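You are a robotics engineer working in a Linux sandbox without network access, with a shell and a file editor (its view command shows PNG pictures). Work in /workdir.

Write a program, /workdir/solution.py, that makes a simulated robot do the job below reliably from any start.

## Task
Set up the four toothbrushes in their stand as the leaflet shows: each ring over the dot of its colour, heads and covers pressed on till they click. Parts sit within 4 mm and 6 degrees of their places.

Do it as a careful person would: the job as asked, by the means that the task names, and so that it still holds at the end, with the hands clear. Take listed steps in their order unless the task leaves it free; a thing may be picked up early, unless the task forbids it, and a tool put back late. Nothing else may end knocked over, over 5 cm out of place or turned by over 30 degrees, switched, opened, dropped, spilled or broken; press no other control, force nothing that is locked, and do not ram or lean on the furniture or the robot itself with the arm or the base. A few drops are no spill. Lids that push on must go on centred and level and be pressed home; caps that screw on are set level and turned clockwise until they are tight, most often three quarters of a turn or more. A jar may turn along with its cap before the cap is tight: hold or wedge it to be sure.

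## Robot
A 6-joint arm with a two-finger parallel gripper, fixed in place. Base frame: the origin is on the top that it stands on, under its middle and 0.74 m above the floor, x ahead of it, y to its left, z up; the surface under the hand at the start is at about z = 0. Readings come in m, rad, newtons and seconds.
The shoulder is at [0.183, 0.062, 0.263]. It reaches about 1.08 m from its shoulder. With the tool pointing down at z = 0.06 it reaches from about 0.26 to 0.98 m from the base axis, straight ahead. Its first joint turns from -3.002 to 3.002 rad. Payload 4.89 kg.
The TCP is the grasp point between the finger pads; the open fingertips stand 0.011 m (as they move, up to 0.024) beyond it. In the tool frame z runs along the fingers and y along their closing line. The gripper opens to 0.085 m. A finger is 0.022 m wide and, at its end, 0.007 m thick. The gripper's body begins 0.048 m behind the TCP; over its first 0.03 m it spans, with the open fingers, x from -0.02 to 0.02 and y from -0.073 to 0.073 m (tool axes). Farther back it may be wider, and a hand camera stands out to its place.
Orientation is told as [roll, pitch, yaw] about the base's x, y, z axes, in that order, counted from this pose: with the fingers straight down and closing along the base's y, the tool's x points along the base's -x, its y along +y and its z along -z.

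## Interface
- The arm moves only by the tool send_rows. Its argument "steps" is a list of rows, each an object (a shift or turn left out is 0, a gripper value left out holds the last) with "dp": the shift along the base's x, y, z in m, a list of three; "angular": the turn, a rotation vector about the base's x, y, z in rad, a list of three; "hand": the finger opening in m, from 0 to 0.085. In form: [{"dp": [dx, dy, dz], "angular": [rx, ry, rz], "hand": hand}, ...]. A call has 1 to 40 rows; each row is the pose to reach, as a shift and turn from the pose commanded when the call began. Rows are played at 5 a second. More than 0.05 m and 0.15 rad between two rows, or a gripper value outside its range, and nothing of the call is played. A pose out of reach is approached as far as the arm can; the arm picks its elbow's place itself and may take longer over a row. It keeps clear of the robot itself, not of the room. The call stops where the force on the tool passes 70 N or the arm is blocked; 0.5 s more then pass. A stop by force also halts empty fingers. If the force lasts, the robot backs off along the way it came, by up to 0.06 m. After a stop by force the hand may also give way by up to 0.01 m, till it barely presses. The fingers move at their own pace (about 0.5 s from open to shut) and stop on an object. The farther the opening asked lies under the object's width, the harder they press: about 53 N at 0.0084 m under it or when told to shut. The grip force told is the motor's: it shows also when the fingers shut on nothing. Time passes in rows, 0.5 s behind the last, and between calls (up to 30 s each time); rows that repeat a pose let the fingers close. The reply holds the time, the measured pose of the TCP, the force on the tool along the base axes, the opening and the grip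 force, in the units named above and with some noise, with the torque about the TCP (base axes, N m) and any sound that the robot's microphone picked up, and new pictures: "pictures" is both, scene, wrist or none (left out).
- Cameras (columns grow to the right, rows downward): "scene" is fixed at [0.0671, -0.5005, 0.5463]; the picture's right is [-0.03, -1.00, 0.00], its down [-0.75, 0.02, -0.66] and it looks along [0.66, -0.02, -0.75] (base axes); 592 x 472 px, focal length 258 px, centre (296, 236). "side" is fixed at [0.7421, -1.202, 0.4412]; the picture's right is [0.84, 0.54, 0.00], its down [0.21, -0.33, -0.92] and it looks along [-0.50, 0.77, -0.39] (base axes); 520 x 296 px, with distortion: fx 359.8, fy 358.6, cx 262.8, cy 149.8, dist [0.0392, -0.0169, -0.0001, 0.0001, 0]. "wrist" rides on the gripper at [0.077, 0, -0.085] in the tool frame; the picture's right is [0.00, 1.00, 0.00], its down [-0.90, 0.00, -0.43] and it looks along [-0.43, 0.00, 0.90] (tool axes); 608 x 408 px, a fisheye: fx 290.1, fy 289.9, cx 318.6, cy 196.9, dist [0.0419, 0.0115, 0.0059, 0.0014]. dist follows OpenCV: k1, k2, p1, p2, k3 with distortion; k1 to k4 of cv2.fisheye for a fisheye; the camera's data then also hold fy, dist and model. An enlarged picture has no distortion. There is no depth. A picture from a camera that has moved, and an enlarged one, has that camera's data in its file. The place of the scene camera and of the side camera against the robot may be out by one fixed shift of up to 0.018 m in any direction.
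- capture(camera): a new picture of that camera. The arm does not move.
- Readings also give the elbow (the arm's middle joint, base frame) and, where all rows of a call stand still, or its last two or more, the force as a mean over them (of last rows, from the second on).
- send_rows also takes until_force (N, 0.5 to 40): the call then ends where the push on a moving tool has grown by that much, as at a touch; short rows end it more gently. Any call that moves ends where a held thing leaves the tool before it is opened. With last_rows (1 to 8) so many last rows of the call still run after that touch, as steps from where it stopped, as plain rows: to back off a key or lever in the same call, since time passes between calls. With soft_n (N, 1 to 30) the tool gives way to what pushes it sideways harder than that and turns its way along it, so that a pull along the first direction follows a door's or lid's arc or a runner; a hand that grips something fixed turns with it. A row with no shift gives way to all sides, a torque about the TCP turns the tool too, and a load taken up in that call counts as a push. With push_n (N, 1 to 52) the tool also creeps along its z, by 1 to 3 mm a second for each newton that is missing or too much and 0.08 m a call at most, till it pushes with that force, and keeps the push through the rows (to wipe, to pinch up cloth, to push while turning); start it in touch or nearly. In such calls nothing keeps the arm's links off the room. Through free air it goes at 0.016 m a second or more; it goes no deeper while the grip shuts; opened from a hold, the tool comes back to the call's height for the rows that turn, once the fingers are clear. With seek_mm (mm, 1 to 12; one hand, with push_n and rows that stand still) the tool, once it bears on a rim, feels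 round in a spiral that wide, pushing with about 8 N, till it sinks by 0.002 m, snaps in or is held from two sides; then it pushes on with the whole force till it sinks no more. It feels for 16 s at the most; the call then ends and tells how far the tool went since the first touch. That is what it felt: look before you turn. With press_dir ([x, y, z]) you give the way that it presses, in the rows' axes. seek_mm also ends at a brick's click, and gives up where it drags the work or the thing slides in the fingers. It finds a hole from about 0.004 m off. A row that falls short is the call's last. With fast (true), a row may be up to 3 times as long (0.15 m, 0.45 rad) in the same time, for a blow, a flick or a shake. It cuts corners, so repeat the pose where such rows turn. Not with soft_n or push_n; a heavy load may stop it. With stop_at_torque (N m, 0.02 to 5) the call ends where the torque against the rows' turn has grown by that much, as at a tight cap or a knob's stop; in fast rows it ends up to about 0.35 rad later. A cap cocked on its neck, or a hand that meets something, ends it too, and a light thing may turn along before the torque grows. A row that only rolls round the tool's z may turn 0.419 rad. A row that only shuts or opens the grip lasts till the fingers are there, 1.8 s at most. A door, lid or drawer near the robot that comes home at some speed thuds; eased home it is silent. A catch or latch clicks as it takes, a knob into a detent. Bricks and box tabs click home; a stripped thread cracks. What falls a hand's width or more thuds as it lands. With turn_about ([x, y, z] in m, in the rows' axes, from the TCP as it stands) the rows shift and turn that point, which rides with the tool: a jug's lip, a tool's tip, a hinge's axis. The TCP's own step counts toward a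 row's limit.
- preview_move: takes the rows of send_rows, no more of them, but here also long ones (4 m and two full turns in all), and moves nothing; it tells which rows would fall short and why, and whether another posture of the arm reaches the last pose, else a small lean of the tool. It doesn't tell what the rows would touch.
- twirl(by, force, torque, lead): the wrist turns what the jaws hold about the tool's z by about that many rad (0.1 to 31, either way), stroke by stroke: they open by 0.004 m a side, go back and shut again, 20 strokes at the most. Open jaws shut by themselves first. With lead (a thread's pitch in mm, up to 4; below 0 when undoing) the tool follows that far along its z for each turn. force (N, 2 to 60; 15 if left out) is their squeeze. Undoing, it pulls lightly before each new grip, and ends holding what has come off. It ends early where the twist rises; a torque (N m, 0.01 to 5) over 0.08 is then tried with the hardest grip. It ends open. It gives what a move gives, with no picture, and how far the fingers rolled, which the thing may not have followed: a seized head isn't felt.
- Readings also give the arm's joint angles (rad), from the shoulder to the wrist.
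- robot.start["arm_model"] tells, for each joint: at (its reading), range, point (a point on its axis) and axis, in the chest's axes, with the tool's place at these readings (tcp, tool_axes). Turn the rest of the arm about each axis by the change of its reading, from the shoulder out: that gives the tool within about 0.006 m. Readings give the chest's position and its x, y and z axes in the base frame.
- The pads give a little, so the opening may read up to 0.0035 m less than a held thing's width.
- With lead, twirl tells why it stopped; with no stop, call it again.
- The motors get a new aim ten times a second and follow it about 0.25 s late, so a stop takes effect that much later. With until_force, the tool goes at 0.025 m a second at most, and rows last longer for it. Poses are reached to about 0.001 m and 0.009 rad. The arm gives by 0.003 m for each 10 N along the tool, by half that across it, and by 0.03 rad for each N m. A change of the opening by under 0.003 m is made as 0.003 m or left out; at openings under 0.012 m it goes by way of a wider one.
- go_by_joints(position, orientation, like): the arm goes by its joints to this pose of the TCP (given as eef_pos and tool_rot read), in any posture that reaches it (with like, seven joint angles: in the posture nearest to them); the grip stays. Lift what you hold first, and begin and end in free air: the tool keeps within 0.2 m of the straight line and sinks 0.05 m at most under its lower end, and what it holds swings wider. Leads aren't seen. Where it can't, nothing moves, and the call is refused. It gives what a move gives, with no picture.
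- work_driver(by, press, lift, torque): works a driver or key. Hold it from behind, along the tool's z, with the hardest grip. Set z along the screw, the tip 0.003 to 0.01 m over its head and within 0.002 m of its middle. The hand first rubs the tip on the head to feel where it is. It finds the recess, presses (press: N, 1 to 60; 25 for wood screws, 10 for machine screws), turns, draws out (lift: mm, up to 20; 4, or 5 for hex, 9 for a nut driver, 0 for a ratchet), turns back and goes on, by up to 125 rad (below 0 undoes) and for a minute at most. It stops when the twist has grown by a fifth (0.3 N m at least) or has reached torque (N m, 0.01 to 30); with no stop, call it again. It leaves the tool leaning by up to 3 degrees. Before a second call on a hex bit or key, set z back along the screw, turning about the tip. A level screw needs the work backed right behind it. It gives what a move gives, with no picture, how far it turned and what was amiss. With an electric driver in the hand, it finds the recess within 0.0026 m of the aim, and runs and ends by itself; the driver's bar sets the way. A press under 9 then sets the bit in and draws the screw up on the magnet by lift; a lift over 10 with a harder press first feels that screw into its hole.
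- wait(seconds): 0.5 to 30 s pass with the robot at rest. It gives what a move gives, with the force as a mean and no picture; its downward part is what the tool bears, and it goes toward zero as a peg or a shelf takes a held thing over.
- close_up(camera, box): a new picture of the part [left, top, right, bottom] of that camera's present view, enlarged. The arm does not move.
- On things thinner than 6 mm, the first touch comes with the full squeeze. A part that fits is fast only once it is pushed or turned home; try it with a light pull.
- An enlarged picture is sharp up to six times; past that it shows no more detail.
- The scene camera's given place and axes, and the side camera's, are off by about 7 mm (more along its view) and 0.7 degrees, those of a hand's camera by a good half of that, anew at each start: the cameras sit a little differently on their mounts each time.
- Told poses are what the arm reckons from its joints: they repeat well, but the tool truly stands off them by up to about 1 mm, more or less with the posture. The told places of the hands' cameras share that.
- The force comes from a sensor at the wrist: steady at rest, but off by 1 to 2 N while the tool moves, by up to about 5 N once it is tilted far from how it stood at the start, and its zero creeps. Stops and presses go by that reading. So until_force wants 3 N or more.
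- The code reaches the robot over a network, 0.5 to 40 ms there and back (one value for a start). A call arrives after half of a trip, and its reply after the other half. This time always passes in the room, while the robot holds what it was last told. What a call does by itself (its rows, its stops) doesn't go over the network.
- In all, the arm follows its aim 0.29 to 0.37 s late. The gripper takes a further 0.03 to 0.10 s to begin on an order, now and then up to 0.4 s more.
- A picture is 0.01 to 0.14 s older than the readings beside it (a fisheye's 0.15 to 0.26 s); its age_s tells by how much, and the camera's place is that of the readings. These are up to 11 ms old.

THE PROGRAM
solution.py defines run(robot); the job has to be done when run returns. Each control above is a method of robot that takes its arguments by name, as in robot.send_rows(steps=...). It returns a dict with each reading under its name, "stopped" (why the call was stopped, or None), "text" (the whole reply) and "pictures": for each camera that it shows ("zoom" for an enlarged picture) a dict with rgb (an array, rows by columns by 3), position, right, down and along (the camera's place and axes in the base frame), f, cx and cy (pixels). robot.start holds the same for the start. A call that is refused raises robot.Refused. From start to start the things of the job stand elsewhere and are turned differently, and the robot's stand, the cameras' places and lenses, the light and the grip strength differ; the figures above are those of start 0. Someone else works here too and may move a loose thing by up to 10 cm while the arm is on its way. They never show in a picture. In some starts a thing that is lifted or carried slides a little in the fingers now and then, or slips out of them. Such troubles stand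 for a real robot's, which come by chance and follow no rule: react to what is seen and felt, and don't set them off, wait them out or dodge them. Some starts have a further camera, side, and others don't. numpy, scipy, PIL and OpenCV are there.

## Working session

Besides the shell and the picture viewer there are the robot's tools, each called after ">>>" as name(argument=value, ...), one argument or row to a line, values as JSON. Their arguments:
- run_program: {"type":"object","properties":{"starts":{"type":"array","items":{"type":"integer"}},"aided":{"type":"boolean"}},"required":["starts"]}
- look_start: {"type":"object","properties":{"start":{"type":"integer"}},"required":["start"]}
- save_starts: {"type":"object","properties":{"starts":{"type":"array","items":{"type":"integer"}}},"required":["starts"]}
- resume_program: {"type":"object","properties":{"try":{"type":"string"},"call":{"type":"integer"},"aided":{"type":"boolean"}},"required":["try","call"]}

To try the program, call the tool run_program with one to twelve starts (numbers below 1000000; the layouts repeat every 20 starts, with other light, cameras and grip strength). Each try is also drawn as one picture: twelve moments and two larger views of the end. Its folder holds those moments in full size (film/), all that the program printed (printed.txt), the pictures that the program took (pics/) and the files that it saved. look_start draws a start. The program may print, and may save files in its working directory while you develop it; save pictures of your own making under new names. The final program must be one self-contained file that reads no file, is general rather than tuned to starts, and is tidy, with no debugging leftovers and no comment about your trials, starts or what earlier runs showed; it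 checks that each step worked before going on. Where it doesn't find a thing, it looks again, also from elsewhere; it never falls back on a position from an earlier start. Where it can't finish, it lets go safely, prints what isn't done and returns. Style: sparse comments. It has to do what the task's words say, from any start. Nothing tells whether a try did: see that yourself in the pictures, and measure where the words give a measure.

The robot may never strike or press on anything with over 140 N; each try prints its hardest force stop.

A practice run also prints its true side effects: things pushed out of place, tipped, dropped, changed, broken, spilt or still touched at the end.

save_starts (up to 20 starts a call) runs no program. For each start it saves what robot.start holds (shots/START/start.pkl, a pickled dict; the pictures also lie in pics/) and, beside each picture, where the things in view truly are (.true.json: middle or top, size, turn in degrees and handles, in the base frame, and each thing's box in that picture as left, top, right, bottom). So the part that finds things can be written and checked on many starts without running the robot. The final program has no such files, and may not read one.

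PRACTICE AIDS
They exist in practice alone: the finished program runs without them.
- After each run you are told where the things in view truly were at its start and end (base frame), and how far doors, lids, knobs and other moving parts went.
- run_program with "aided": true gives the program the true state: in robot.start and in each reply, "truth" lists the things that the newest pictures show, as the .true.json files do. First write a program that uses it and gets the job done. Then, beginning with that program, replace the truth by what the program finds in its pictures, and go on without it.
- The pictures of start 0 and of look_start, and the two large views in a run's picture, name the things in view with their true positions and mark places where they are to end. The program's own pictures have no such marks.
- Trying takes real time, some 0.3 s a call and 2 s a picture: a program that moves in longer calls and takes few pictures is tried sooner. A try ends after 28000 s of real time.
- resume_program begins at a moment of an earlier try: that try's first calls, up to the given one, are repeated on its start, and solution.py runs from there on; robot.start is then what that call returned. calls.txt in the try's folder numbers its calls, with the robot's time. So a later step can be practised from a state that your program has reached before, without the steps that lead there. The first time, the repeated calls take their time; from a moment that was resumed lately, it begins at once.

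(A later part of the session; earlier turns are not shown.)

>>> run_program(
  starts=[282,284,286,287,288,289,290,291,293,295,296,298],
)

```text
start 282: the program ran to its end; ended at 613 s after 359 calls; force stops 0; side effects: none; picture: runs/047_start282/film.png
truly, at the start (base frame, m): toothbrush stand middle [0.328, -0.578, 0.018], turned -4.0 degrees; toothbrush handle middle [0.297, -0.88, 0.078], turned 90.0 degrees; blue marker ring middle [0.393, -0.742, 0.008], turned 119.0 degrees; toothbrush handle middle [0.297, -0.82, 0.078], turned 90.0 degrees; pink marker ring middle [0.373, -0.88, 0.008], turned 90.0 degrees; toothbrush handle middle [0.297, -0.76, 0.078], turned 90.0 degrees; green marker ring middle [0.373, -0.7, 0.008], turned 90.0 degrees; toothbrush handle middle [0.297, -0.7, 0.078], turned 90.0 degrees; orange marker ring middle [0.373, -0.82, 0.008], turned 90.0 degrees; sonic brush head middle [0.374, -0.3, 0.037], turned 90.0 degrees; travel cover middle [0.297, -0.3, 0.047], turned 90.0 degrees; sonic brush head middle [0.374, -0.24, 0.037], turned 90.0 degrees; travel cover middle [0.297, -0.24, 0.047], turned 90.0 degrees; sonic brush head middle [0.374, -0.18, 0.037], turned 90.0 degrees; travel cover middle [0.297, -0.18, 0.047], turned 90.0 degrees; sonic brush head middle [0.374, -0.12, 0.037], turned 90.0 degrees
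truly, at the end (base frame, m): toothbrush stand middle [0.328, -0.578, 0.018], turned -4.0 degrees; toothbrush handle middle [0.418, -0.584, 0.082], turned -5.0 degrees; blue marker ring middle [0.238, -0.571, 0.13], turned 54.0 degrees; toothbrush handle middle [0.358, -0.58, 0.082], turned -5.0 degrees; pink marker ring middle [0.298, -0.575, 0.13], turned 26.0 degrees; toothbrush handle middle [0.298, -0.575, 0.082], turned -3.0 degrees; green marker ring middle [0.358, -0.58, 0.13], turned -15.0 degrees; toothbrush handle middle [0.238, -0.572, 0.082], turned -5.0 degrees; orange marker ring middle [0.418, -0.584, 0.13], turned 36.0 degrees; sonic brush head middle [0.238, -0.572, 0.168], turned -4.0 degrees; travel cover middle [0.238, -0.572, 0.163], turned -15.0 degrees; sonic brush head middle [0.298, -0.576, 0.168], turned -4.0 degrees; travel cover middle [0.298, -0.575, 0.163], turned -94.0 degrees; sonic brush head middle [0.358, -0.581, 0.168], turned -4.0 degrees; travel cover middle [0.358, -0.58, 0.163], turned -4.0 degrees; sonic brush head middle [0.418, -0.584, 0.168], turned -4.0 degrees

start 284: the program ran to its end; ended at 561 s after 363 calls; force stops 0; side effects: none; picture: runs/047_start284/film.png
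truly, at the start (base frame, m): toothbrush stand middle [0.396, -0.557, 0.018], turned 133.0 degrees; toothbrush handle middle [0.297, -0.93, 0.078], turned 90.0 degrees; blue marker ring middle [0.387, -0.869, 0.008], turned 63.0 degrees; toothbrush handle middle [0.297, -0.87, 0.078], turned 90.0 degrees; pink marker ring middle [0.373, -0.93, 0.008], turned 90.0 degrees; toothbrush handle middle [0.297, -0.81, 0.078], turned 90.0 degrees; green marker ring middle [0.373, -0.75, 0.008], turned 90.0 degrees; toothbrush handle middle [0.297, -0.75, 0.078], turned 90.0 degrees; orange marker ring middle [0.432, -0.857, 0.004], turned 3.0 degrees; sonic brush head middle [0.374, -0.35, 0.037], turned 90.0 degrees; travel cover middle [0.297, -0.35, 0.047], turned 90.0 degrees; sonic brush head middle [0.374, -0.29, 0.037], turned 90.0 degrees; travel cover middle [0.297, -0.29, 0.047], turned 90.0 degrees; sonic brush head middle [0.374, -0.23, 0.037], turned 90.0 degrees; travel cover middle [0.297, -0.23, 0.047], turned 90.0 degrees; sonic brush head middle [0.374, -0.17, 0.037], turned 90.0 degrees
truly, at the end (base frame, m): toothbrush stand middle [0.396, -0.557, 0.018], turned 133.0 degrees; toothbrush handle middle [0.334, -0.492, 0.082], turned 133.0 degrees; blue marker ring middle [0.457, -0.621, 0.13], turned 67.0 degrees; toothbrush handle middle [0.375, -0.536, 0.082], turned 133.0 degrees; pink marker ring middle [0.416, -0.578, 0.13], turned -166.0 degrees; toothbrush handle middle [0.416, -0.578, 0.082], turned 132.0 degrees; green marker ring middle [0.375, -0.536, 0.13], turned 163.0 degrees; toothbrush handle middle [0.457, -0.622, 0.082], turned 133.0 degrees; orange marker ring middle [0.335, -0.492, 0.13], turned 96.0 degrees; sonic brush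 head middle [0.457, -0.621, 0.168], turned 133.0 degrees; travel cover middle [0.457, -0.622, 0.163], turned 122.0 degrees; sonic brush head middle [0.417, -0.578, 0.168], turned 134.0 degrees; travel cover middle [0.416, -0.578, 0.163], turned 43.0 degrees; sonic brush head middle [0.376, -0.535, 0.168], turned 132.0 degrees; travel cover middle [0.375, -0.536, 0.163], turned 42.0 degrees; sonic brush head middle [0.335, -0.492, 0.168], turned 133.0 degrees

start 286: the program ran to its end; ended at 632 s after 395 calls; force stops 0; side effects: none; picture: runs/047_start286/film.png
truly, at the start (base frame, m): toothbrush stand middle [0.323, -0.565, 0.018], turned 133.0 degrees; toothbrush handle middle [0.297, -0.93, 0.078], turned 90.0 degrees; blue marker ring middle [0.355, -0.801, 0.008], turned 137.0 degrees; toothbrush handle middle [0.297, -0.87, 0.078], turned 90.0 degrees; pink marker ring middle [0.373, -0.93, 0.008], turned 90.0 degrees; toothbrush handle middle [0.297, -0.81, 0.078], turned 90.0 degrees; green marker ring middle [0.373, -0.75, 0.008], turned 90.0 degrees; toothbrush handle middle [0.297, -0.75, 0.078], turned 90.0 degrees; orange marker ring middle [0.451, -0.833, 0.004], turned -3.0 degrees; sonic brush head middle [0.374, -0.35, 0.037], turned 90.0 degrees; travel cover middle [0.297, -0.35, 0.047], turned 90.0 degrees; sonic brush head middle [0.374, -0.29, 0.037], turned 90.0 degrees; travel cover middle [0.297, -0.29, 0.047], turned 90.0 degrees; sonic brush head middle [0.374, -0.23, 0.037], turned 90.0 degrees; travel cover middle [0.297, -0.23, 0.047], turned 90.0 degrees; sonic brush head middle [0.374, -0.17, 0.037], turned 90.0 degrees
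truly, at the end (base frame, m): toothbrush stand middle [0.323, -0.565, 0.018], turned 133.0 degrees; toothbrush handle middle [0.261, -0.5, 0.082], turned 133.0 degrees; blue marker ring middle [0.383, -0.631, 0.13], turned -179.0 degrees; toothbrush handle middle [0.302, -0.544, 0.082], turned 133.0 degrees; pink marker ring middle [0.342, -0.588, 0.13], turned 162.0 degrees; toothbrush handle middle [0.343, -0.588, 0.082], turned 132.0 degrees; green marker ring middle [0.302, -0.544, 0.13], turned 163.0 degrees; toothbrush handle middle [0.383, -0.632, 0.082], turned 132.0 degrees; orange marker ring middle [0.261, -0.501, 0.13], turned 20.0 degrees; sonic brush head middle [0.384, -0.631, 0.168], turned 133.0 degrees; travel cover middle [0.383, -0.632, 0.163], turned 53.0 degrees; sonic brush head middle [0.343, -0.587, 0.168], turned 133.0 degrees; travel cover middle [0.343, -0.588, 0.163], turned 42.0 degrees; sonic brush head middle [0.302, -0.543, 0.168], turned 132.0 degrees; travel cover middle [0.302, -0.544, 0.163], turned 41.0 degrees; sonic brush head middle [0.262, -0.5, 0.168], turned 132.0 degrees

start 287: the program ran to its end; ended at 586 s after 360 calls; force stops 0; side effects: none; picture: runs/047_start287/film.png
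truly, at the start (base frame, m): toothbrush stand middle [0.356, -0.527, 0.018], turned 50.0 degrees; toothbrush handle middle [0.297, -0.93, 0.078], turned 90.0 degrees; blue marker ring middle [0.354, -0.869, 0.008], turned -48.0 degrees; toothbrush handle middle [0.297, -0.87, 0.078], turned 90.0 degrees; pink marker ring middle [0.373, -0.93, 0.008], turned 90.0 degrees; toothbrush handle middle [0.297, -0.81, 0.078], turned 90.0 degrees; green marker ring middle [0.373, -0.75, 0.008], turned 90.0 degrees; toothbrush handle middle [0.297, -0.75, 0.078], turned 90.0 degrees; orange marker ring middle [0.445, -0.79, 0.004], turned -145.0 degrees; sonic brush head middle [0.374, -0.35, 0.037], turned 90.0 degrees; travel cover middle [0.297, -0.35, 0.047], turned 90.0 degrees; sonic brush head middle [0.374, -0.29, 0.037], turned 90.0 degrees; travel cover middle [0.297, -0.29, 0.047], turned 90.0 degrees; sonic brush head middle [0.374, -0.23, 0.037], turned 90.0 degrees; travel cover middle [0.297, -0.23, 0.047], turned 90.0 degrees; sonic brush head middle [0.374, -0.17, 0.037], turned 90.0 degrees
truly, at the end (base frame, m): toothbrush stand middle [0.356, -0.527, 0.018], turned 50.0 degrees; toothbrush handle middle [0.415, -0.459, 0.082], turned 49.0 degrees; blue marker ring middle [0.298, -0.596, 0.13], turned -91.0 degrees; toothbrush handle middle [0.376, -0.504, 0.082], turned 51.0 degrees; pink marker ring middle [0.336, -0.55, 0.13], turned 54.0 degrees; toothbrush handle middle [0.336, -0.549, 0.082], turned 49.0 degrees; green marker ring middle [0.375, -0.505, 0.13], turned 29.0 degrees; toothbrush handle middle [0.298, -0.596, 0.082], turned 50.0 degrees; orange marker ring middle [0.415, -0.459, 0.13], turned -176.0 degrees; sonic brush head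 middle [0.298, -0.597, 0.168], turned 49.0 degrees; travel cover middle [0.298, -0.596, 0.163], turned 39.0 degrees; sonic brush head middle [0.337, -0.55, 0.168], turned 50.0 degrees; travel cover middle [0.336, -0.549, 0.163], turned -42.0 degrees; sonic brush head middle [0.376, -0.505, 0.168], turned 49.0 degrees; travel cover middle [0.376, -0.504, 0.163], turned 49.0 degrees; sonic brush head middle [0.416, -0.459, 0.168], turned 50.0 degrees

start 288: the program ran to its end; ended at 594 s after 379 calls; force stops 0; side effects: none; picture: runs/047_start288/film.png
truly, at the start (base frame, m): toothbrush stand middle [0.394, -0.482, 0.018], turned 126.0 degrees; toothbrush handle middle [0.297, -0.88, 0.078], turned 90.0 degrees; blue marker ring middle [0.373, -0.76, 0.008], turned 90.0 degrees; toothbrush handle middle [0.297, -0.82, 0.078], turned 90.0 degrees; pink marker ring middle [0.373, -0.88, 0.008], turned 90.0 degrees; toothbrush handle middle [0.297, -0.76, 0.078], turned 90.0 degrees; green marker ring middle [0.373, -0.7, 0.008], turned 90.0 degrees; toothbrush handle middle [0.297, -0.7, 0.078], turned 90.0 degrees; orange marker ring middle [0.457, -0.798, 0.004], turned 159.0 degrees; sonic brush head middle [0.374, -0.3, 0.037], turned 90.0 degrees; travel cover middle [0.297, -0.3, 0.047], turned 90.0 degrees; sonic brush head middle [0.374, -0.24, 0.037], turned 90.0 degrees; travel cover middle [0.297, -0.24, 0.047], turned 90.0 degrees; sonic brush head middle [0.374, -0.18, 0.037], turned 90.0 degrees; travel cover middle [0.297, -0.18, 0.047], turned 90.0 degrees; sonic brush head middle [0.374, -0.12, 0.037], turned 90.0 degrees
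truly, at the end (base frame, m): toothbrush stand middle [0.394, -0.482, 0.018], turned 126.0 degrees; toothbrush handle middle [0.341, -0.409, 0.082], turned 125.0 degrees; blue marker ring middle [0.446, -0.555, 0.13], turned 155.0 degrees; toothbrush handle middle [0.376, -0.458, 0.082], turned 125.0 degrees; pink marker ring middle [0.411, -0.507, 0.13], turned -152.0 degrees; toothbrush handle middle [0.411, -0.507, 0.082], turned 125.0 degrees; green marker ring middle [0.376, -0.458, 0.13], turned 116.0 degrees; toothbrush handle middle [0.446, -0.555, 0.082], turned 125.0 degrees; orange marker ring middle [0.341, -0.409, 0.13], turned -146.0 degrees; sonic brush head middle [0.446, -0.555, 0.168], turned 124.0 degrees; travel cover middle [0.446, -0.555, 0.163], turned 45.0 degrees; sonic brush head middle [0.412, -0.506, 0.168], turned 126.0 degrees; travel cover middle [0.411, -0.507, 0.163], turned 35.0 degrees; sonic brush head middle [0.376, -0.457, 0.168], turned 125.0 degrees; travel cover middle [0.376, -0.458, 0.163], turned 35.0 degrees; sonic brush head middle [0.342, -0.408, 0.168], turned 126.0 degrees

start 289: the program ran to its end; ended at 596 s after 365 calls; force stops 0; side effects: none; picture: runs/047_start289/film.png
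truly, at the start (base frame, m): toothbrush stand middle [0.398, -0.478, 0.018], turned -123.0 degrees; toothbrush handle middle [0.297, -0.88, 0.078], turned 90.0 degrees; blue marker ring middle [0.451, -0.74, 0.004], turned -39.0 degrees; toothbrush handle middle [0.297, -0.82, 0.078], turned 90.0 degrees; pink marker ring middle [0.373, -0.88, 0.008], turned 90.0 degrees; toothbrush handle middle [0.297, -0.76, 0.078], turned 90.0 degrees; green marker ring middle [0.373, -0.7, 0.008], turned 90.0 degrees; toothbrush handle middle [0.297, -0.7, 0.078], turned 90.0 degrees; orange marker ring middle [0.457, -0.785, 0.004], turned -166.0 degrees; sonic brush head middle [0.374, -0.3, 0.037], turned 90.0 degrees; travel cover middle [0.297, -0.3, 0.047], turned 90.0 degrees; sonic brush head middle [0.374, -0.24, 0.037], turned 90.0 degrees; travel cover middle [0.297, -0.24, 0.047], turned 90.0 degrees; sonic brush head middle [0.374, -0.18, 0.037], turned 90.0 degrees; travel cover middle [0.297, -0.18, 0.047], turned 90.0 degrees; sonic brush head middle [0.374, -0.12, 0.037], turned 90.0 degrees
truly, at the end (base frame, m): toothbrush stand middle [0.398, -0.478, 0.018], turned -123.0 degrees; toothbrush handle middle [0.349, -0.553, 0.082], turned -124.0 degrees; blue marker ring middle [0.447, -0.404, 0.13], turned -172.0 degrees; toothbrush handle middle [0.382, -0.502, 0.082], turned -123.0 degrees; pink marker ring middle [0.413, -0.453, 0.13], turned -84.0 degrees; toothbrush handle middle [0.414, -0.453, 0.082], turned -122.0 degrees; green marker ring middle [0.382, -0.502, 0.13], turned -143.0 degrees; toothbrush handle middle [0.447, -0.403, 0.082], turned -123.0 degrees; orange marker ring middle [0.349, -0.553, 0.13], turned -69.0 degrees; sonic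 brush head middle [0.446, -0.403, 0.168], turned -123.0 degrees; travel cover middle [0.447, -0.403, 0.163], turned -134.0 degrees; sonic brush head middle [0.413, -0.453, 0.168], turned -123.0 degrees; travel cover middle [0.414, -0.453, 0.163], turned 146.0 degrees; sonic brush head middle [0.381, -0.502, 0.168], turned -124.0 degrees; travel cover middle [0.382, -0.502, 0.163], turned -124.0 degrees; sonic brush head middle [0.348, -0.553, 0.168], turned -123.0 degrees

start 290: the program ran to its end; ended at 534 s after 353 calls; force stops 0; side effects: none; picture: runs/047_start290/film.png
truly, at the start (base frame, m): toothbrush stand middle [0.324, -0.51, 0.018], turned 97.0 degrees; toothbrush handle middle [0.297, -0.88, 0.078], turned 90.0 degrees; blue marker ring middle [0.396, -0.755, 0.008], turned 163.0 degrees; toothbrush handle middle [0.297, -0.82, 0.078], turned 90.0 degrees; pink marker ring middle [0.373, -0.88, 0.008], turned 90.0 degrees; toothbrush handle middle [0.297, -0.76, 0.078], turned 90.0 degrees; green marker ring middle [0.373, -0.7, 0.008], turned 90.0 degrees; toothbrush handle middle [0.297, -0.7, 0.078], turned 90.0 degrees; orange marker ring middle [0.373, -0.82, 0.008], turned 90.0 degrees; sonic brush head middle [0.374, -0.3, 0.037], turned 90.0 degrees; travel cover middle [0.297, -0.3, 0.047], turned 90.0 degrees; sonic brush head middle [0.374, -0.24, 0.037], turned 90.0 degrees; travel cover middle [0.297, -0.24, 0.047], turned 90.0 degrees; sonic brush head middle [0.374, -0.18, 0.037], turned 90.0 degrees; travel cover middle [0.297, -0.18, 0.047], turned 90.0 degrees; sonic brush head middle [0.374, -0.12, 0.037], turned 90.0 degrees
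truly, at the end (base frame, m): toothbrush stand middle [0.324, -0.51, 0.018], turned 97.0 degrees; toothbrush handle middle [0.313, -0.421, 0.082], turned 96.0 degrees; blue marker ring middle [0.335, -0.6, 0.13], turned 170.0 degrees; toothbrush handle middle [0.32, -0.481, 0.082], turned 96.0 degrees; pink marker ring middle [0.327, -0.541, 0.13], turned 145.0 degrees; toothbrush handle middle [0.327, -0.54, 0.082], turned 97.0 degrees; green marker ring middle [0.319, -0.481, 0.13], turned 104.0 degrees; toothbrush handle middle [0.335, -0.6, 0.082], turned 98.0 degrees; orange marker ring middle [0.313, -0.421, 0.13], turned 88.0 degrees; sonic brush head middle [0.336, -0.599, 0.168], turned 98.0 degrees; travel cover middle [0.335, -0.6, 0.163], turned 17.0 degrees; sonic brush head middle [0.328, -0.54, 0.168], turned 97.0 degrees; travel cover middle [0.327, -0.54, 0.163], turned 2.0 degrees; sonic brush head middle [0.32, -0.481, 0.168], turned 97.0 degrees; travel cover middle [0.32, -0.481, 0.163], turned 6.0 degrees; sonic brush head middle [0.314, -0.421, 0.168], turned 98.0 degrees

start 291: the program ran to its end; ended at 638 s after 379 calls; force stops 0; side effects: none; picture: runs/047_start291/film.png
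truly, at the start (base frame, m): toothbrush stand middle [0.329, -0.568, 0.018], turned 7.0 degrees; toothbrush handle middle [0.281, -0.87, 0.078], turned 83.0 degrees; blue marker ring middle [0.394, -0.78, 0.008], turned -85.0 degrees; toothbrush handle middle [0.289, -0.811, 0.078], turned 83.0 degrees; pink marker ring middle [0.357, -0.88, 0.008], turned 83.0 degrees; toothbrush handle middle [0.297, -0.751, 0.078], turned 83.0 degrees; green marker ring middle [0.38, -0.702, 0.008], turned 83.0 degrees; toothbrush handle middle [0.305, -0.692, 0.078], turned 83.0 degrees; orange marker ring middle [0.387, -0.818, 0.008], turned -2.0 degrees; sonic brush head middle [0.374, -0.3, 0.037], turned 90.0 degrees; travel cover middle [0.297, -0.3, 0.047], turned 90.0 degrees; sonic brush head middle [0.374, -0.24, 0.037], turned 90.0 degrees; travel cover middle [0.297, -0.24, 0.047], turned 90.0 degrees; sonic brush head middle [0.374, -0.18, 0.037], turned 90.0 degrees; travel cover middle [0.297, -0.18, 0.047], turned 90.0 degrees; sonic brush head middle [0.374, -0.12, 0.037], turned 90.0 degrees
truly, at the end (base frame, m): toothbrush stand middle [0.329, -0.568, 0.018], turned 7.0 degrees; toothbrush handle middle [0.419, -0.557, 0.082], turned 6.0 degrees; blue marker ring middle [0.239, -0.578, 0.13], turned -149.0 degrees; toothbrush handle middle [0.358, -0.564, 0.082], turned 7.0 degrees; pink marker ring middle [0.3, -0.571, 0.13], turned -61.0 degrees; toothbrush handle middle [0.3, -0.571, 0.082], turned 7.0 degrees; green marker ring middle [0.358, -0.564, 0.13], turned -68.0 degrees; toothbrush handle middle [0.239, -0.578, 0.082], turned 5.0 degrees; orange marker ring middle [0.419, -0.557, 0.13], turned -144.0 degrees; sonic brush head middle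 [0.239, -0.579, 0.168], turned 7.0 degrees; travel cover middle [0.239, -0.578, 0.163], turned -4.0 degrees; sonic brush head middle [0.3, -0.572, 0.168], turned 6.0 degrees; travel cover middle [0.3, -0.571, 0.163], turned -84.0 degrees; sonic brush head middle [0.358, -0.565, 0.168], turned 7.0 degrees; travel cover middle [0.358, -0.564, 0.163], turned -92.0 degrees; sonic brush head middle [0.419, -0.558, 0.168], turned 6.0 degrees

start 293: the program ran to its end; ended at 554 s after 355 calls; force stops 0; side effects: none; picture: runs/047_start293/film.png
truly, at the start (base frame, m): toothbrush stand middle [0.353, -0.544, 0.018], turned 61.0 degrees; toothbrush handle middle [0.247, -0.93, 0.078], turned 90.0 degrees; blue marker ring middle [0.301, -0.837, 0.008], turned 124.0 degrees; toothbrush handle middle [0.247, -0.87, 0.078], turned 90.0 degrees; pink marker ring middle [0.323, -0.93, 0.008], turned 90.0 degrees; toothbrush handle middle [0.247, -0.81, 0.078], turned 90.0 degrees; green marker ring middle [0.323, -0.75, 0.008], turned 90.0 degrees; toothbrush handle middle [0.247, -0.75, 0.078], turned 90.0 degrees; orange marker ring middle [0.404, -0.768, 0.004], turned -126.0 degrees; sonic brush head middle [0.335, -0.355, 0.037], turned 95.0 degrees; travel cover middle [0.259, -0.362, 0.047], turned 95.0 degrees; sonic brush head middle [0.33, -0.295, 0.037], turned 95.0 degrees; travel cover middle [0.253, -0.302, 0.047], turned 95.0 degrees; sonic brush head middle [0.324, -0.235, 0.037], turned 95.0 degrees; travel cover middle [0.248, -0.242, 0.047], turned 95.0 degrees; sonic brush head middle [0.319, -0.176, 0.037], turned 95.0 degrees
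truly, at the end (base frame, m): toothbrush stand middle [0.353, -0.544, 0.018], turned 61.0 degrees; toothbrush handle middle [0.396, -0.466, 0.082], turned 60.0 degrees; blue marker ring middle [0.309, -0.624, 0.13], turned 75.0 degrees; toothbrush handle middle [0.367, -0.519, 0.082], turned 61.0 degrees; pink marker ring middle [0.339, -0.571, 0.13], turned 169.0 degrees; toothbrush handle middle [0.339, -0.571, 0.082], turned 62.0 degrees; green marker ring middle [0.367, -0.518, 0.13], turned 71.0 degrees; toothbrush handle middle [0.309, -0.624, 0.082], turned 60.0 degrees; orange marker ring middle [0.396, -0.466, 0.13], turned -163.0 degrees; sonic brush head middle [0.31, -0.624, 0.168], turned 61.0 degrees; travel cover middle [0.309, -0.624, 0.163], turned 50.0 degrees; sonic brush head middle [0.339, -0.572, 0.168], turned 61.0 degrees; travel cover middle [0.339, -0.571, 0.163], turned 61.0 degrees; sonic brush head middle [0.368, -0.519, 0.168], turned 61.0 degrees; travel cover middle [0.367, -0.519, 0.163], turned 60.0 degrees; sonic brush head middle [0.397, -0.466, 0.168], turned 61.0 degrees

start 295: the program ran to its end; ended at 2891 s after 925 calls; force stops 0; side effects: none; picture: runs/047_start295/film.png
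truly, at the start (base frame, m): toothbrush stand middle [0.345, -0.506, 0.018], turned -20.0 degrees; toothbrush handle middle [0.228, -0.841, 0.078], turned 77.0 degrees; blue marker ring middle [0.353, -0.743, 0.008], turned 51.0 degrees; toothbrush handle middle [0.241, -0.783, 0.078], turned 77.0 degrees; pink marker ring middle [0.302, -0.858, 0.008], turned 77.0 degrees; toothbrush handle middle [0.254, -0.724, 0.078], turned 77.0 degrees; green marker ring middle [0.342, -0.683, 0.008], turned 77.0 degrees; toothbrush handle middle [0.268, -0.666, 0.078], turned 77.0 degrees; orange marker ring middle [0.359, -0.824, 0.004], turned -17.0 degrees; sonic brush head middle [0.319, -0.305, 0.037], turned 85.0 degrees; travel cover middle [0.242, -0.298, 0.047], turned 85.0 degrees; sonic brush head middle [0.324, -0.245, 0.037], turned 85.0 degrees; travel cover middle [0.248, -0.238, 0.047], turned 85.0 degrees; sonic brush head middle [0.329, -0.185, 0.037], turned 85.0 degrees; travel cover middle [0.253, -0.178, 0.047], turned 85.0 degrees; sonic brush head middle [0.335, -0.125, 0.037], turned 85.0 degrees
truly, at the end (base frame, m): toothbrush stand middle [0.345, -0.506, 0.018], turned -20.0 degrees; toothbrush handle middle [0.43, -0.536, 0.082], turned -21.0 degrees; blue marker ring middle [0.353, -0.743, 0.008], turned 51.0 degrees; toothbrush handle middle [0.374, -0.516, 0.082], turned -19.0 degrees; pink marker ring middle [0.317, -0.495, 0.13], turned -43.0 degrees; toothbrush handle middle [0.317, -0.496, 0.082], turned -19.0 degrees; green marker ring middle [0.374, -0.517, 0.13], turned -103.0 degrees; toothbrush handle middle [0.062, -0.377, 0.014], turned 178.0 degrees; orange marker ring middle [0.43, -0.536, 0.13], turned -134.0 degrees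; sonic brush head middle [0.317, -0.496, 0.168], turned -21.0 degrees; travel cover middle [0.317, -0.496, 0.163], turned -101.0 degrees; sonic brush head middle [0.374, -0.517, 0.168], turned -21.0 degrees; travel cover middle [0.374, -0.516, 0.163], turned -111.0 degrees; sonic brush head middle [0.43, -0.537, 0.168], turned -19.0 degrees; travel cover middle [0.43, -0.536, 0.163], turned -120.0 degrees; sonic brush head middle [0.335, -0.125, 0.037], turned 84.0 degrees
The handle of the blue brush is not done: it was not found.
The ring of the blue brush is not done: it was not put on.
The head of the blue brush is not done: it was not put on.
The cover of the blue brush is not done: it was not put on.

start 296: the program ran to its end; ended at 699 s after 396 calls; force stops 0; side effects: none; picture: runs/047_start296/film.png
truly, at the start (base frame, m): toothbrush stand middle [0.335, -0.499, 0.018], turned -58.0 degrees; toothbrush handle middle [0.301, -0.885, 0.078], turned 92.0 degrees; blue marker ring middle [0.425, -0.806, 0.004], turned -82.0 degrees; toothbrush handle middle [0.299, -0.825, 0.078], turned 92.0 degrees; pink marker ring middle [0.377, -0.882, 0.008], turned 92.0 degrees; toothbrush handle middle [0.296, -0.765, 0.078], turned 92.0 degrees; green marker ring middle [0.37, -0.702, 0.008], turned 92.0 degrees; toothbrush handle middle [0.294, -0.705, 0.078], turned 92.0 degrees; orange marker ring middle [0.453, -0.765, 0.004], turned 176.0 degrees; sonic brush head middle [0.374, -0.3, 0.037], turned 90.0 degrees; travel cover middle [0.297, -0.3, 0.047], turned 90.0 degrees; sonic brush head middle [0.374, -0.24, 0.037], turned 90.0 degrees; travel cover middle [0.297, -0.24, 0.047], turned 90.0 degrees; sonic brush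 head middle [0.374, -0.18, 0.037], turned 90.0 degrees; travel cover middle [0.297, -0.18, 0.047], turned 90.0 degrees; sonic brush head middle [0.374, -0.12, 0.037], turned 90.0 degrees
truly, at the end (base frame, m): toothbrush stand middle [0.335, -0.499, 0.018], turned -58.0 degrees; toothbrush handle middle [0.383, -0.575, 0.082], turned -59.0 degrees; blue marker ring middle [0.288, -0.423, 0.13], turned -140.0 degrees; toothbrush handle middle [0.351, -0.523, 0.082], turned -57.0 degrees; pink marker ring middle [0.319, -0.474, 0.13], turned -55.0 degrees; toothbrush handle middle [0.32, -0.474, 0.082], turned -57.0 degrees; green marker ring middle [0.35, -0.524, 0.13], turned -77.0 degrees; toothbrush handle middle [0.287, -0.422, 0.082], turned -57.0 degrees; orange marker ring middle [0.383, -0.575, 0.13], turned -31.0 degrees; sonic brush head middle [0.287, -0.423, 0.168], turned -58.0 degrees; travel cover middle [0.287, -0.422, 0.163], turned -138.0 degrees; sonic brush head middle [0.319, -0.474, 0.168], turned -57.0 degrees; travel cover middle [0.32, -0.474, 0.163], turned -148.0 degrees; sonic brush head middle [0.35, -0.524, 0.168], turned -58.0 degrees; travel cover middle [0.351, -0.523, 0.163], turned -59.0 degrees; sonic brush head middle [0.382, -0.575, 0.168], turned -58.0 degrees

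start 298: the program ran to its end; ended at 690 s after 411 calls; force stops 0; side effects: none; picture: runs/047_start298/film.png
truly, at the start (base frame, m): toothbrush stand middle [0.335, -0.543, 0.018], turned 9.0 degrees; toothbrush handle middle [0.297, -0.83, 0.078], turned 90.0 degrees; blue marker ring middle [0.357, -0.684, 0.008], turned -16.0 degrees; toothbrush handle middle [0.297, -0.77, 0.078], turned 90.0 degrees; pink marker ring middle [0.373, -0.83, 0.008], turned 90.0 degrees; toothbrush handle middle [0.297, -0.71, 0.078], turned 90.0 degrees; green marker ring middle [0.373, -0.65, 0.008], turned 90.0 degrees; toothbrush handle middle [0.297, -0.65, 0.078], turned 90.0 degrees; orange marker ring middle [0.465, -0.726, 0.004], turned 68.0 degrees; sonic brush head middle [0.374, -0.25, 0.037], turned 90.0 degrees; travel cover middle [0.297, -0.25, 0.047], turned 90.0 degrees; sonic brush head middle [0.374, -0.19, 0.037], turned 90.0 degrees; travel cover middle [0.297, -0.19, 0.047], turned 90.0 degrees; sonic brush head middle [0.374, -0.13, 0.037], turned 90.0 degrees; travel cover middle [0.297, -0.13, 0.047], turned 90.0 degrees; sonic brush head middle [0.374, -0.07, 0.037], turned 90.0 degrees
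truly, at the end (base frame, m): toothbrush stand middle [0.335, -0.543, 0.018], turned 9.0 degrees; toothbrush handle middle [0.424, -0.529, 0.082], turned 8.0 degrees; blue marker ring middle [0.246, -0.556, 0.13], turned -107.0 degrees; toothbrush handle middle [0.365, -0.538, 0.082], turned 8.0 degrees; pink marker ring middle [0.305, -0.547, 0.13], turned -2.0 degrees; toothbrush handle middle [0.305, -0.547, 0.082], turned 9.0 degrees; green marker ring middle [0.365, -0.539, 0.13], turned 24.0 degrees; toothbrush handle middle [0.246, -0.556, 0.082], turned 7.0 degrees; orange marker ring middle [0.425, -0.53, 0.13], turned -93.0 degrees; sonic brush head middle [0.246, -0.557, 0.168], turned 8.0 degrees; travel cover middle [0.246, -0.556, 0.163], turned -72.0 degrees; sonic brush head middle [0.305, -0.548, 0.168], turned 8.0 degrees; travel cover middle [0.305, -0.547, 0.163], turned 129.0 degrees; sonic brush head middle [0.365, -0.539, 0.168], turned 8.0 degrees; travel cover middle [0.365, -0.538, 0.163], turned 69.0 degrees; sonic brush head middle [0.424, -0.53, 0.168], turned 8.0 degrees
```

```bash
cd /workdir; sed -n 24,50p runs/047_start295/calls.txt | tr '\n' ';'; echo; ls runs/047_start295/pics | grep png | tr '\n' ' ' | sed 's/_zoom.png//g; s/_wrist.png/W/g' | cut -c1-330; ls runs/047_start295/film
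```

```text
24 53.3 s send_rows;25 56.3 s send_rows;26 56.3 s close_up;27 57.3 s send_rows;28 61.4 s send_rows;29 62.8 s send_rows;30 64.8 s send_rows;31 69.5 s send_rows;32 73.8 s send_rows;33 75.2 s send_rows;34 76.3 s send_rows;35 79.5 s send_rows;36 79.5 s capture;37 82.6 s send_rows;38 82.6 s capture;39 87.2 s send_rows;40 87.3 s capture;41 91.6 s send_rows;42 93.0 s send_rows;43 93.1 s close_up;44 96.2 s send_rows;45 97.6 s send_rows;46 97.7 s close_up;47 99.0 s send_rows;48 102.2 s send_rows;49 102.3 s close_up;50 106.3 s send_rows;
000_scene.png 000_side.png 000W 002W 005 007 010 013 015 019W 020 023W 024 026 029 033 046W 049W 051W 055 059 062 065 070 073 077 080 083 085 090 094 102 108 113 116 121 124 127 130 135 138 143 146 149 151 154 156 162 165 169 172 175 177 182 185 190 194 198 202 206 210 216 219 222 224 228 231 235 238 241 243 248 251 255 258 261 
00_0s.png
01_47s.png
02_92s.png
03_198s.png
04_334s.png
05_537s.png
06_950s.png
07_1361s.png
08_1769s.png
09_2110s.png
10_2486s.png
11_2891s.png
```

View /workdir/runs/047_start295/film.png

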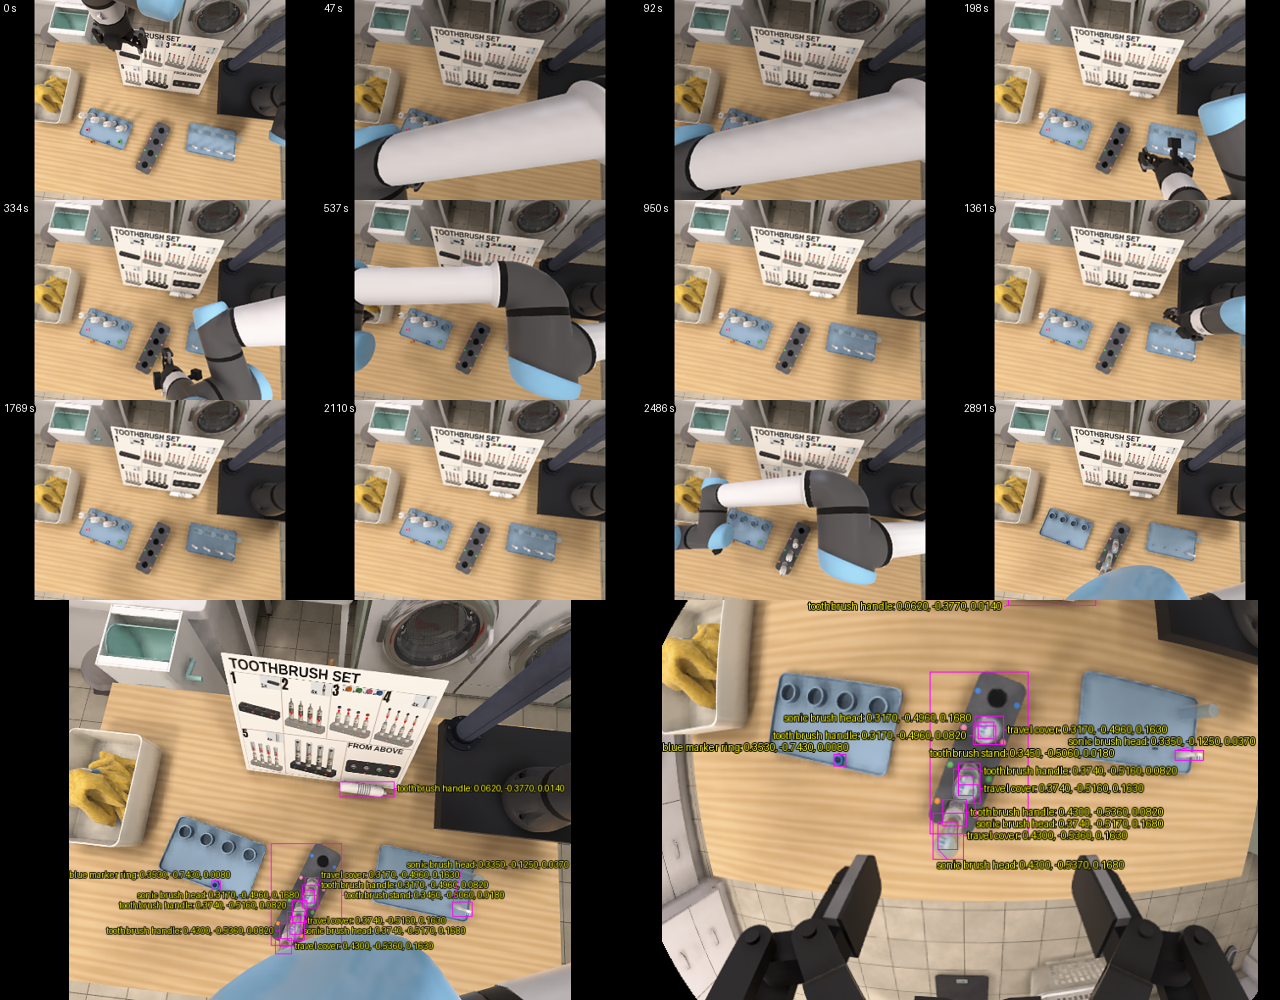

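```bash
cd /workdir && md5sum solution.py solution_v6_plain.py && wc -l solution.py src/* && for d in runs/047_start*; do echo $d $(grep -c capture $d/calls.txt) $(wc -l < $d/calls.txt); done
```

```text
59acf9d13d6721440cc4186b569c12ed  solution.py
59acf9d13d6721440cc4186b569c12ed  solution_v6_plain.py
  1889 solution.py
    15 src/a_head.py
    87 src/b_geom.py
   112 src/c_shapes.py
   221 src/d_view.py
    57 src/e_room.py
   170 src/f_arm.py
   171 src/g_find.py
  1056 src/h_job.py
  3778 total
runs/047_start282 4 359
runs/047_start284 4 363
runs/047_start286 7 395
runs/047_start287 4 360
runs/047_start288 7 379
runs/047_start289 4 365
runs/047_start290 4 353
runs/047_start291 4 379
runs/047_start293 4 355
runs/047_start295 13 925
runs/047_start296 4 396
runs/047_start298 7 411
```

```bash
cd /workdir && cat ends.py && python3 ends.py 047 && ls v | head
```

```text
import glob,cv2,numpy as np,sys
rows=[]
for d in sorted(glob.glob(f'/workdir/runs/{sys.argv[1]}_start*')):
    fs=sorted(glob.glob(d+'/pics/*.png'))
    im=cv2.imread(fs[-1])
    im=cv2.resize(im[10:260,150:490],None,fx=1.1,fy=1.1,interpolation=cv2.INTER_CUBIC)
    cv2.putText(im,d[-3:],(3,20),0,0.7,(0,255,0),2); rows.append(im)
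cv2.imwrite('/workdir/v/a.png',np.vstack([np.hstack(rows[i:i+4]) for i in range(0,12,4)]))
a.png
b.png
```

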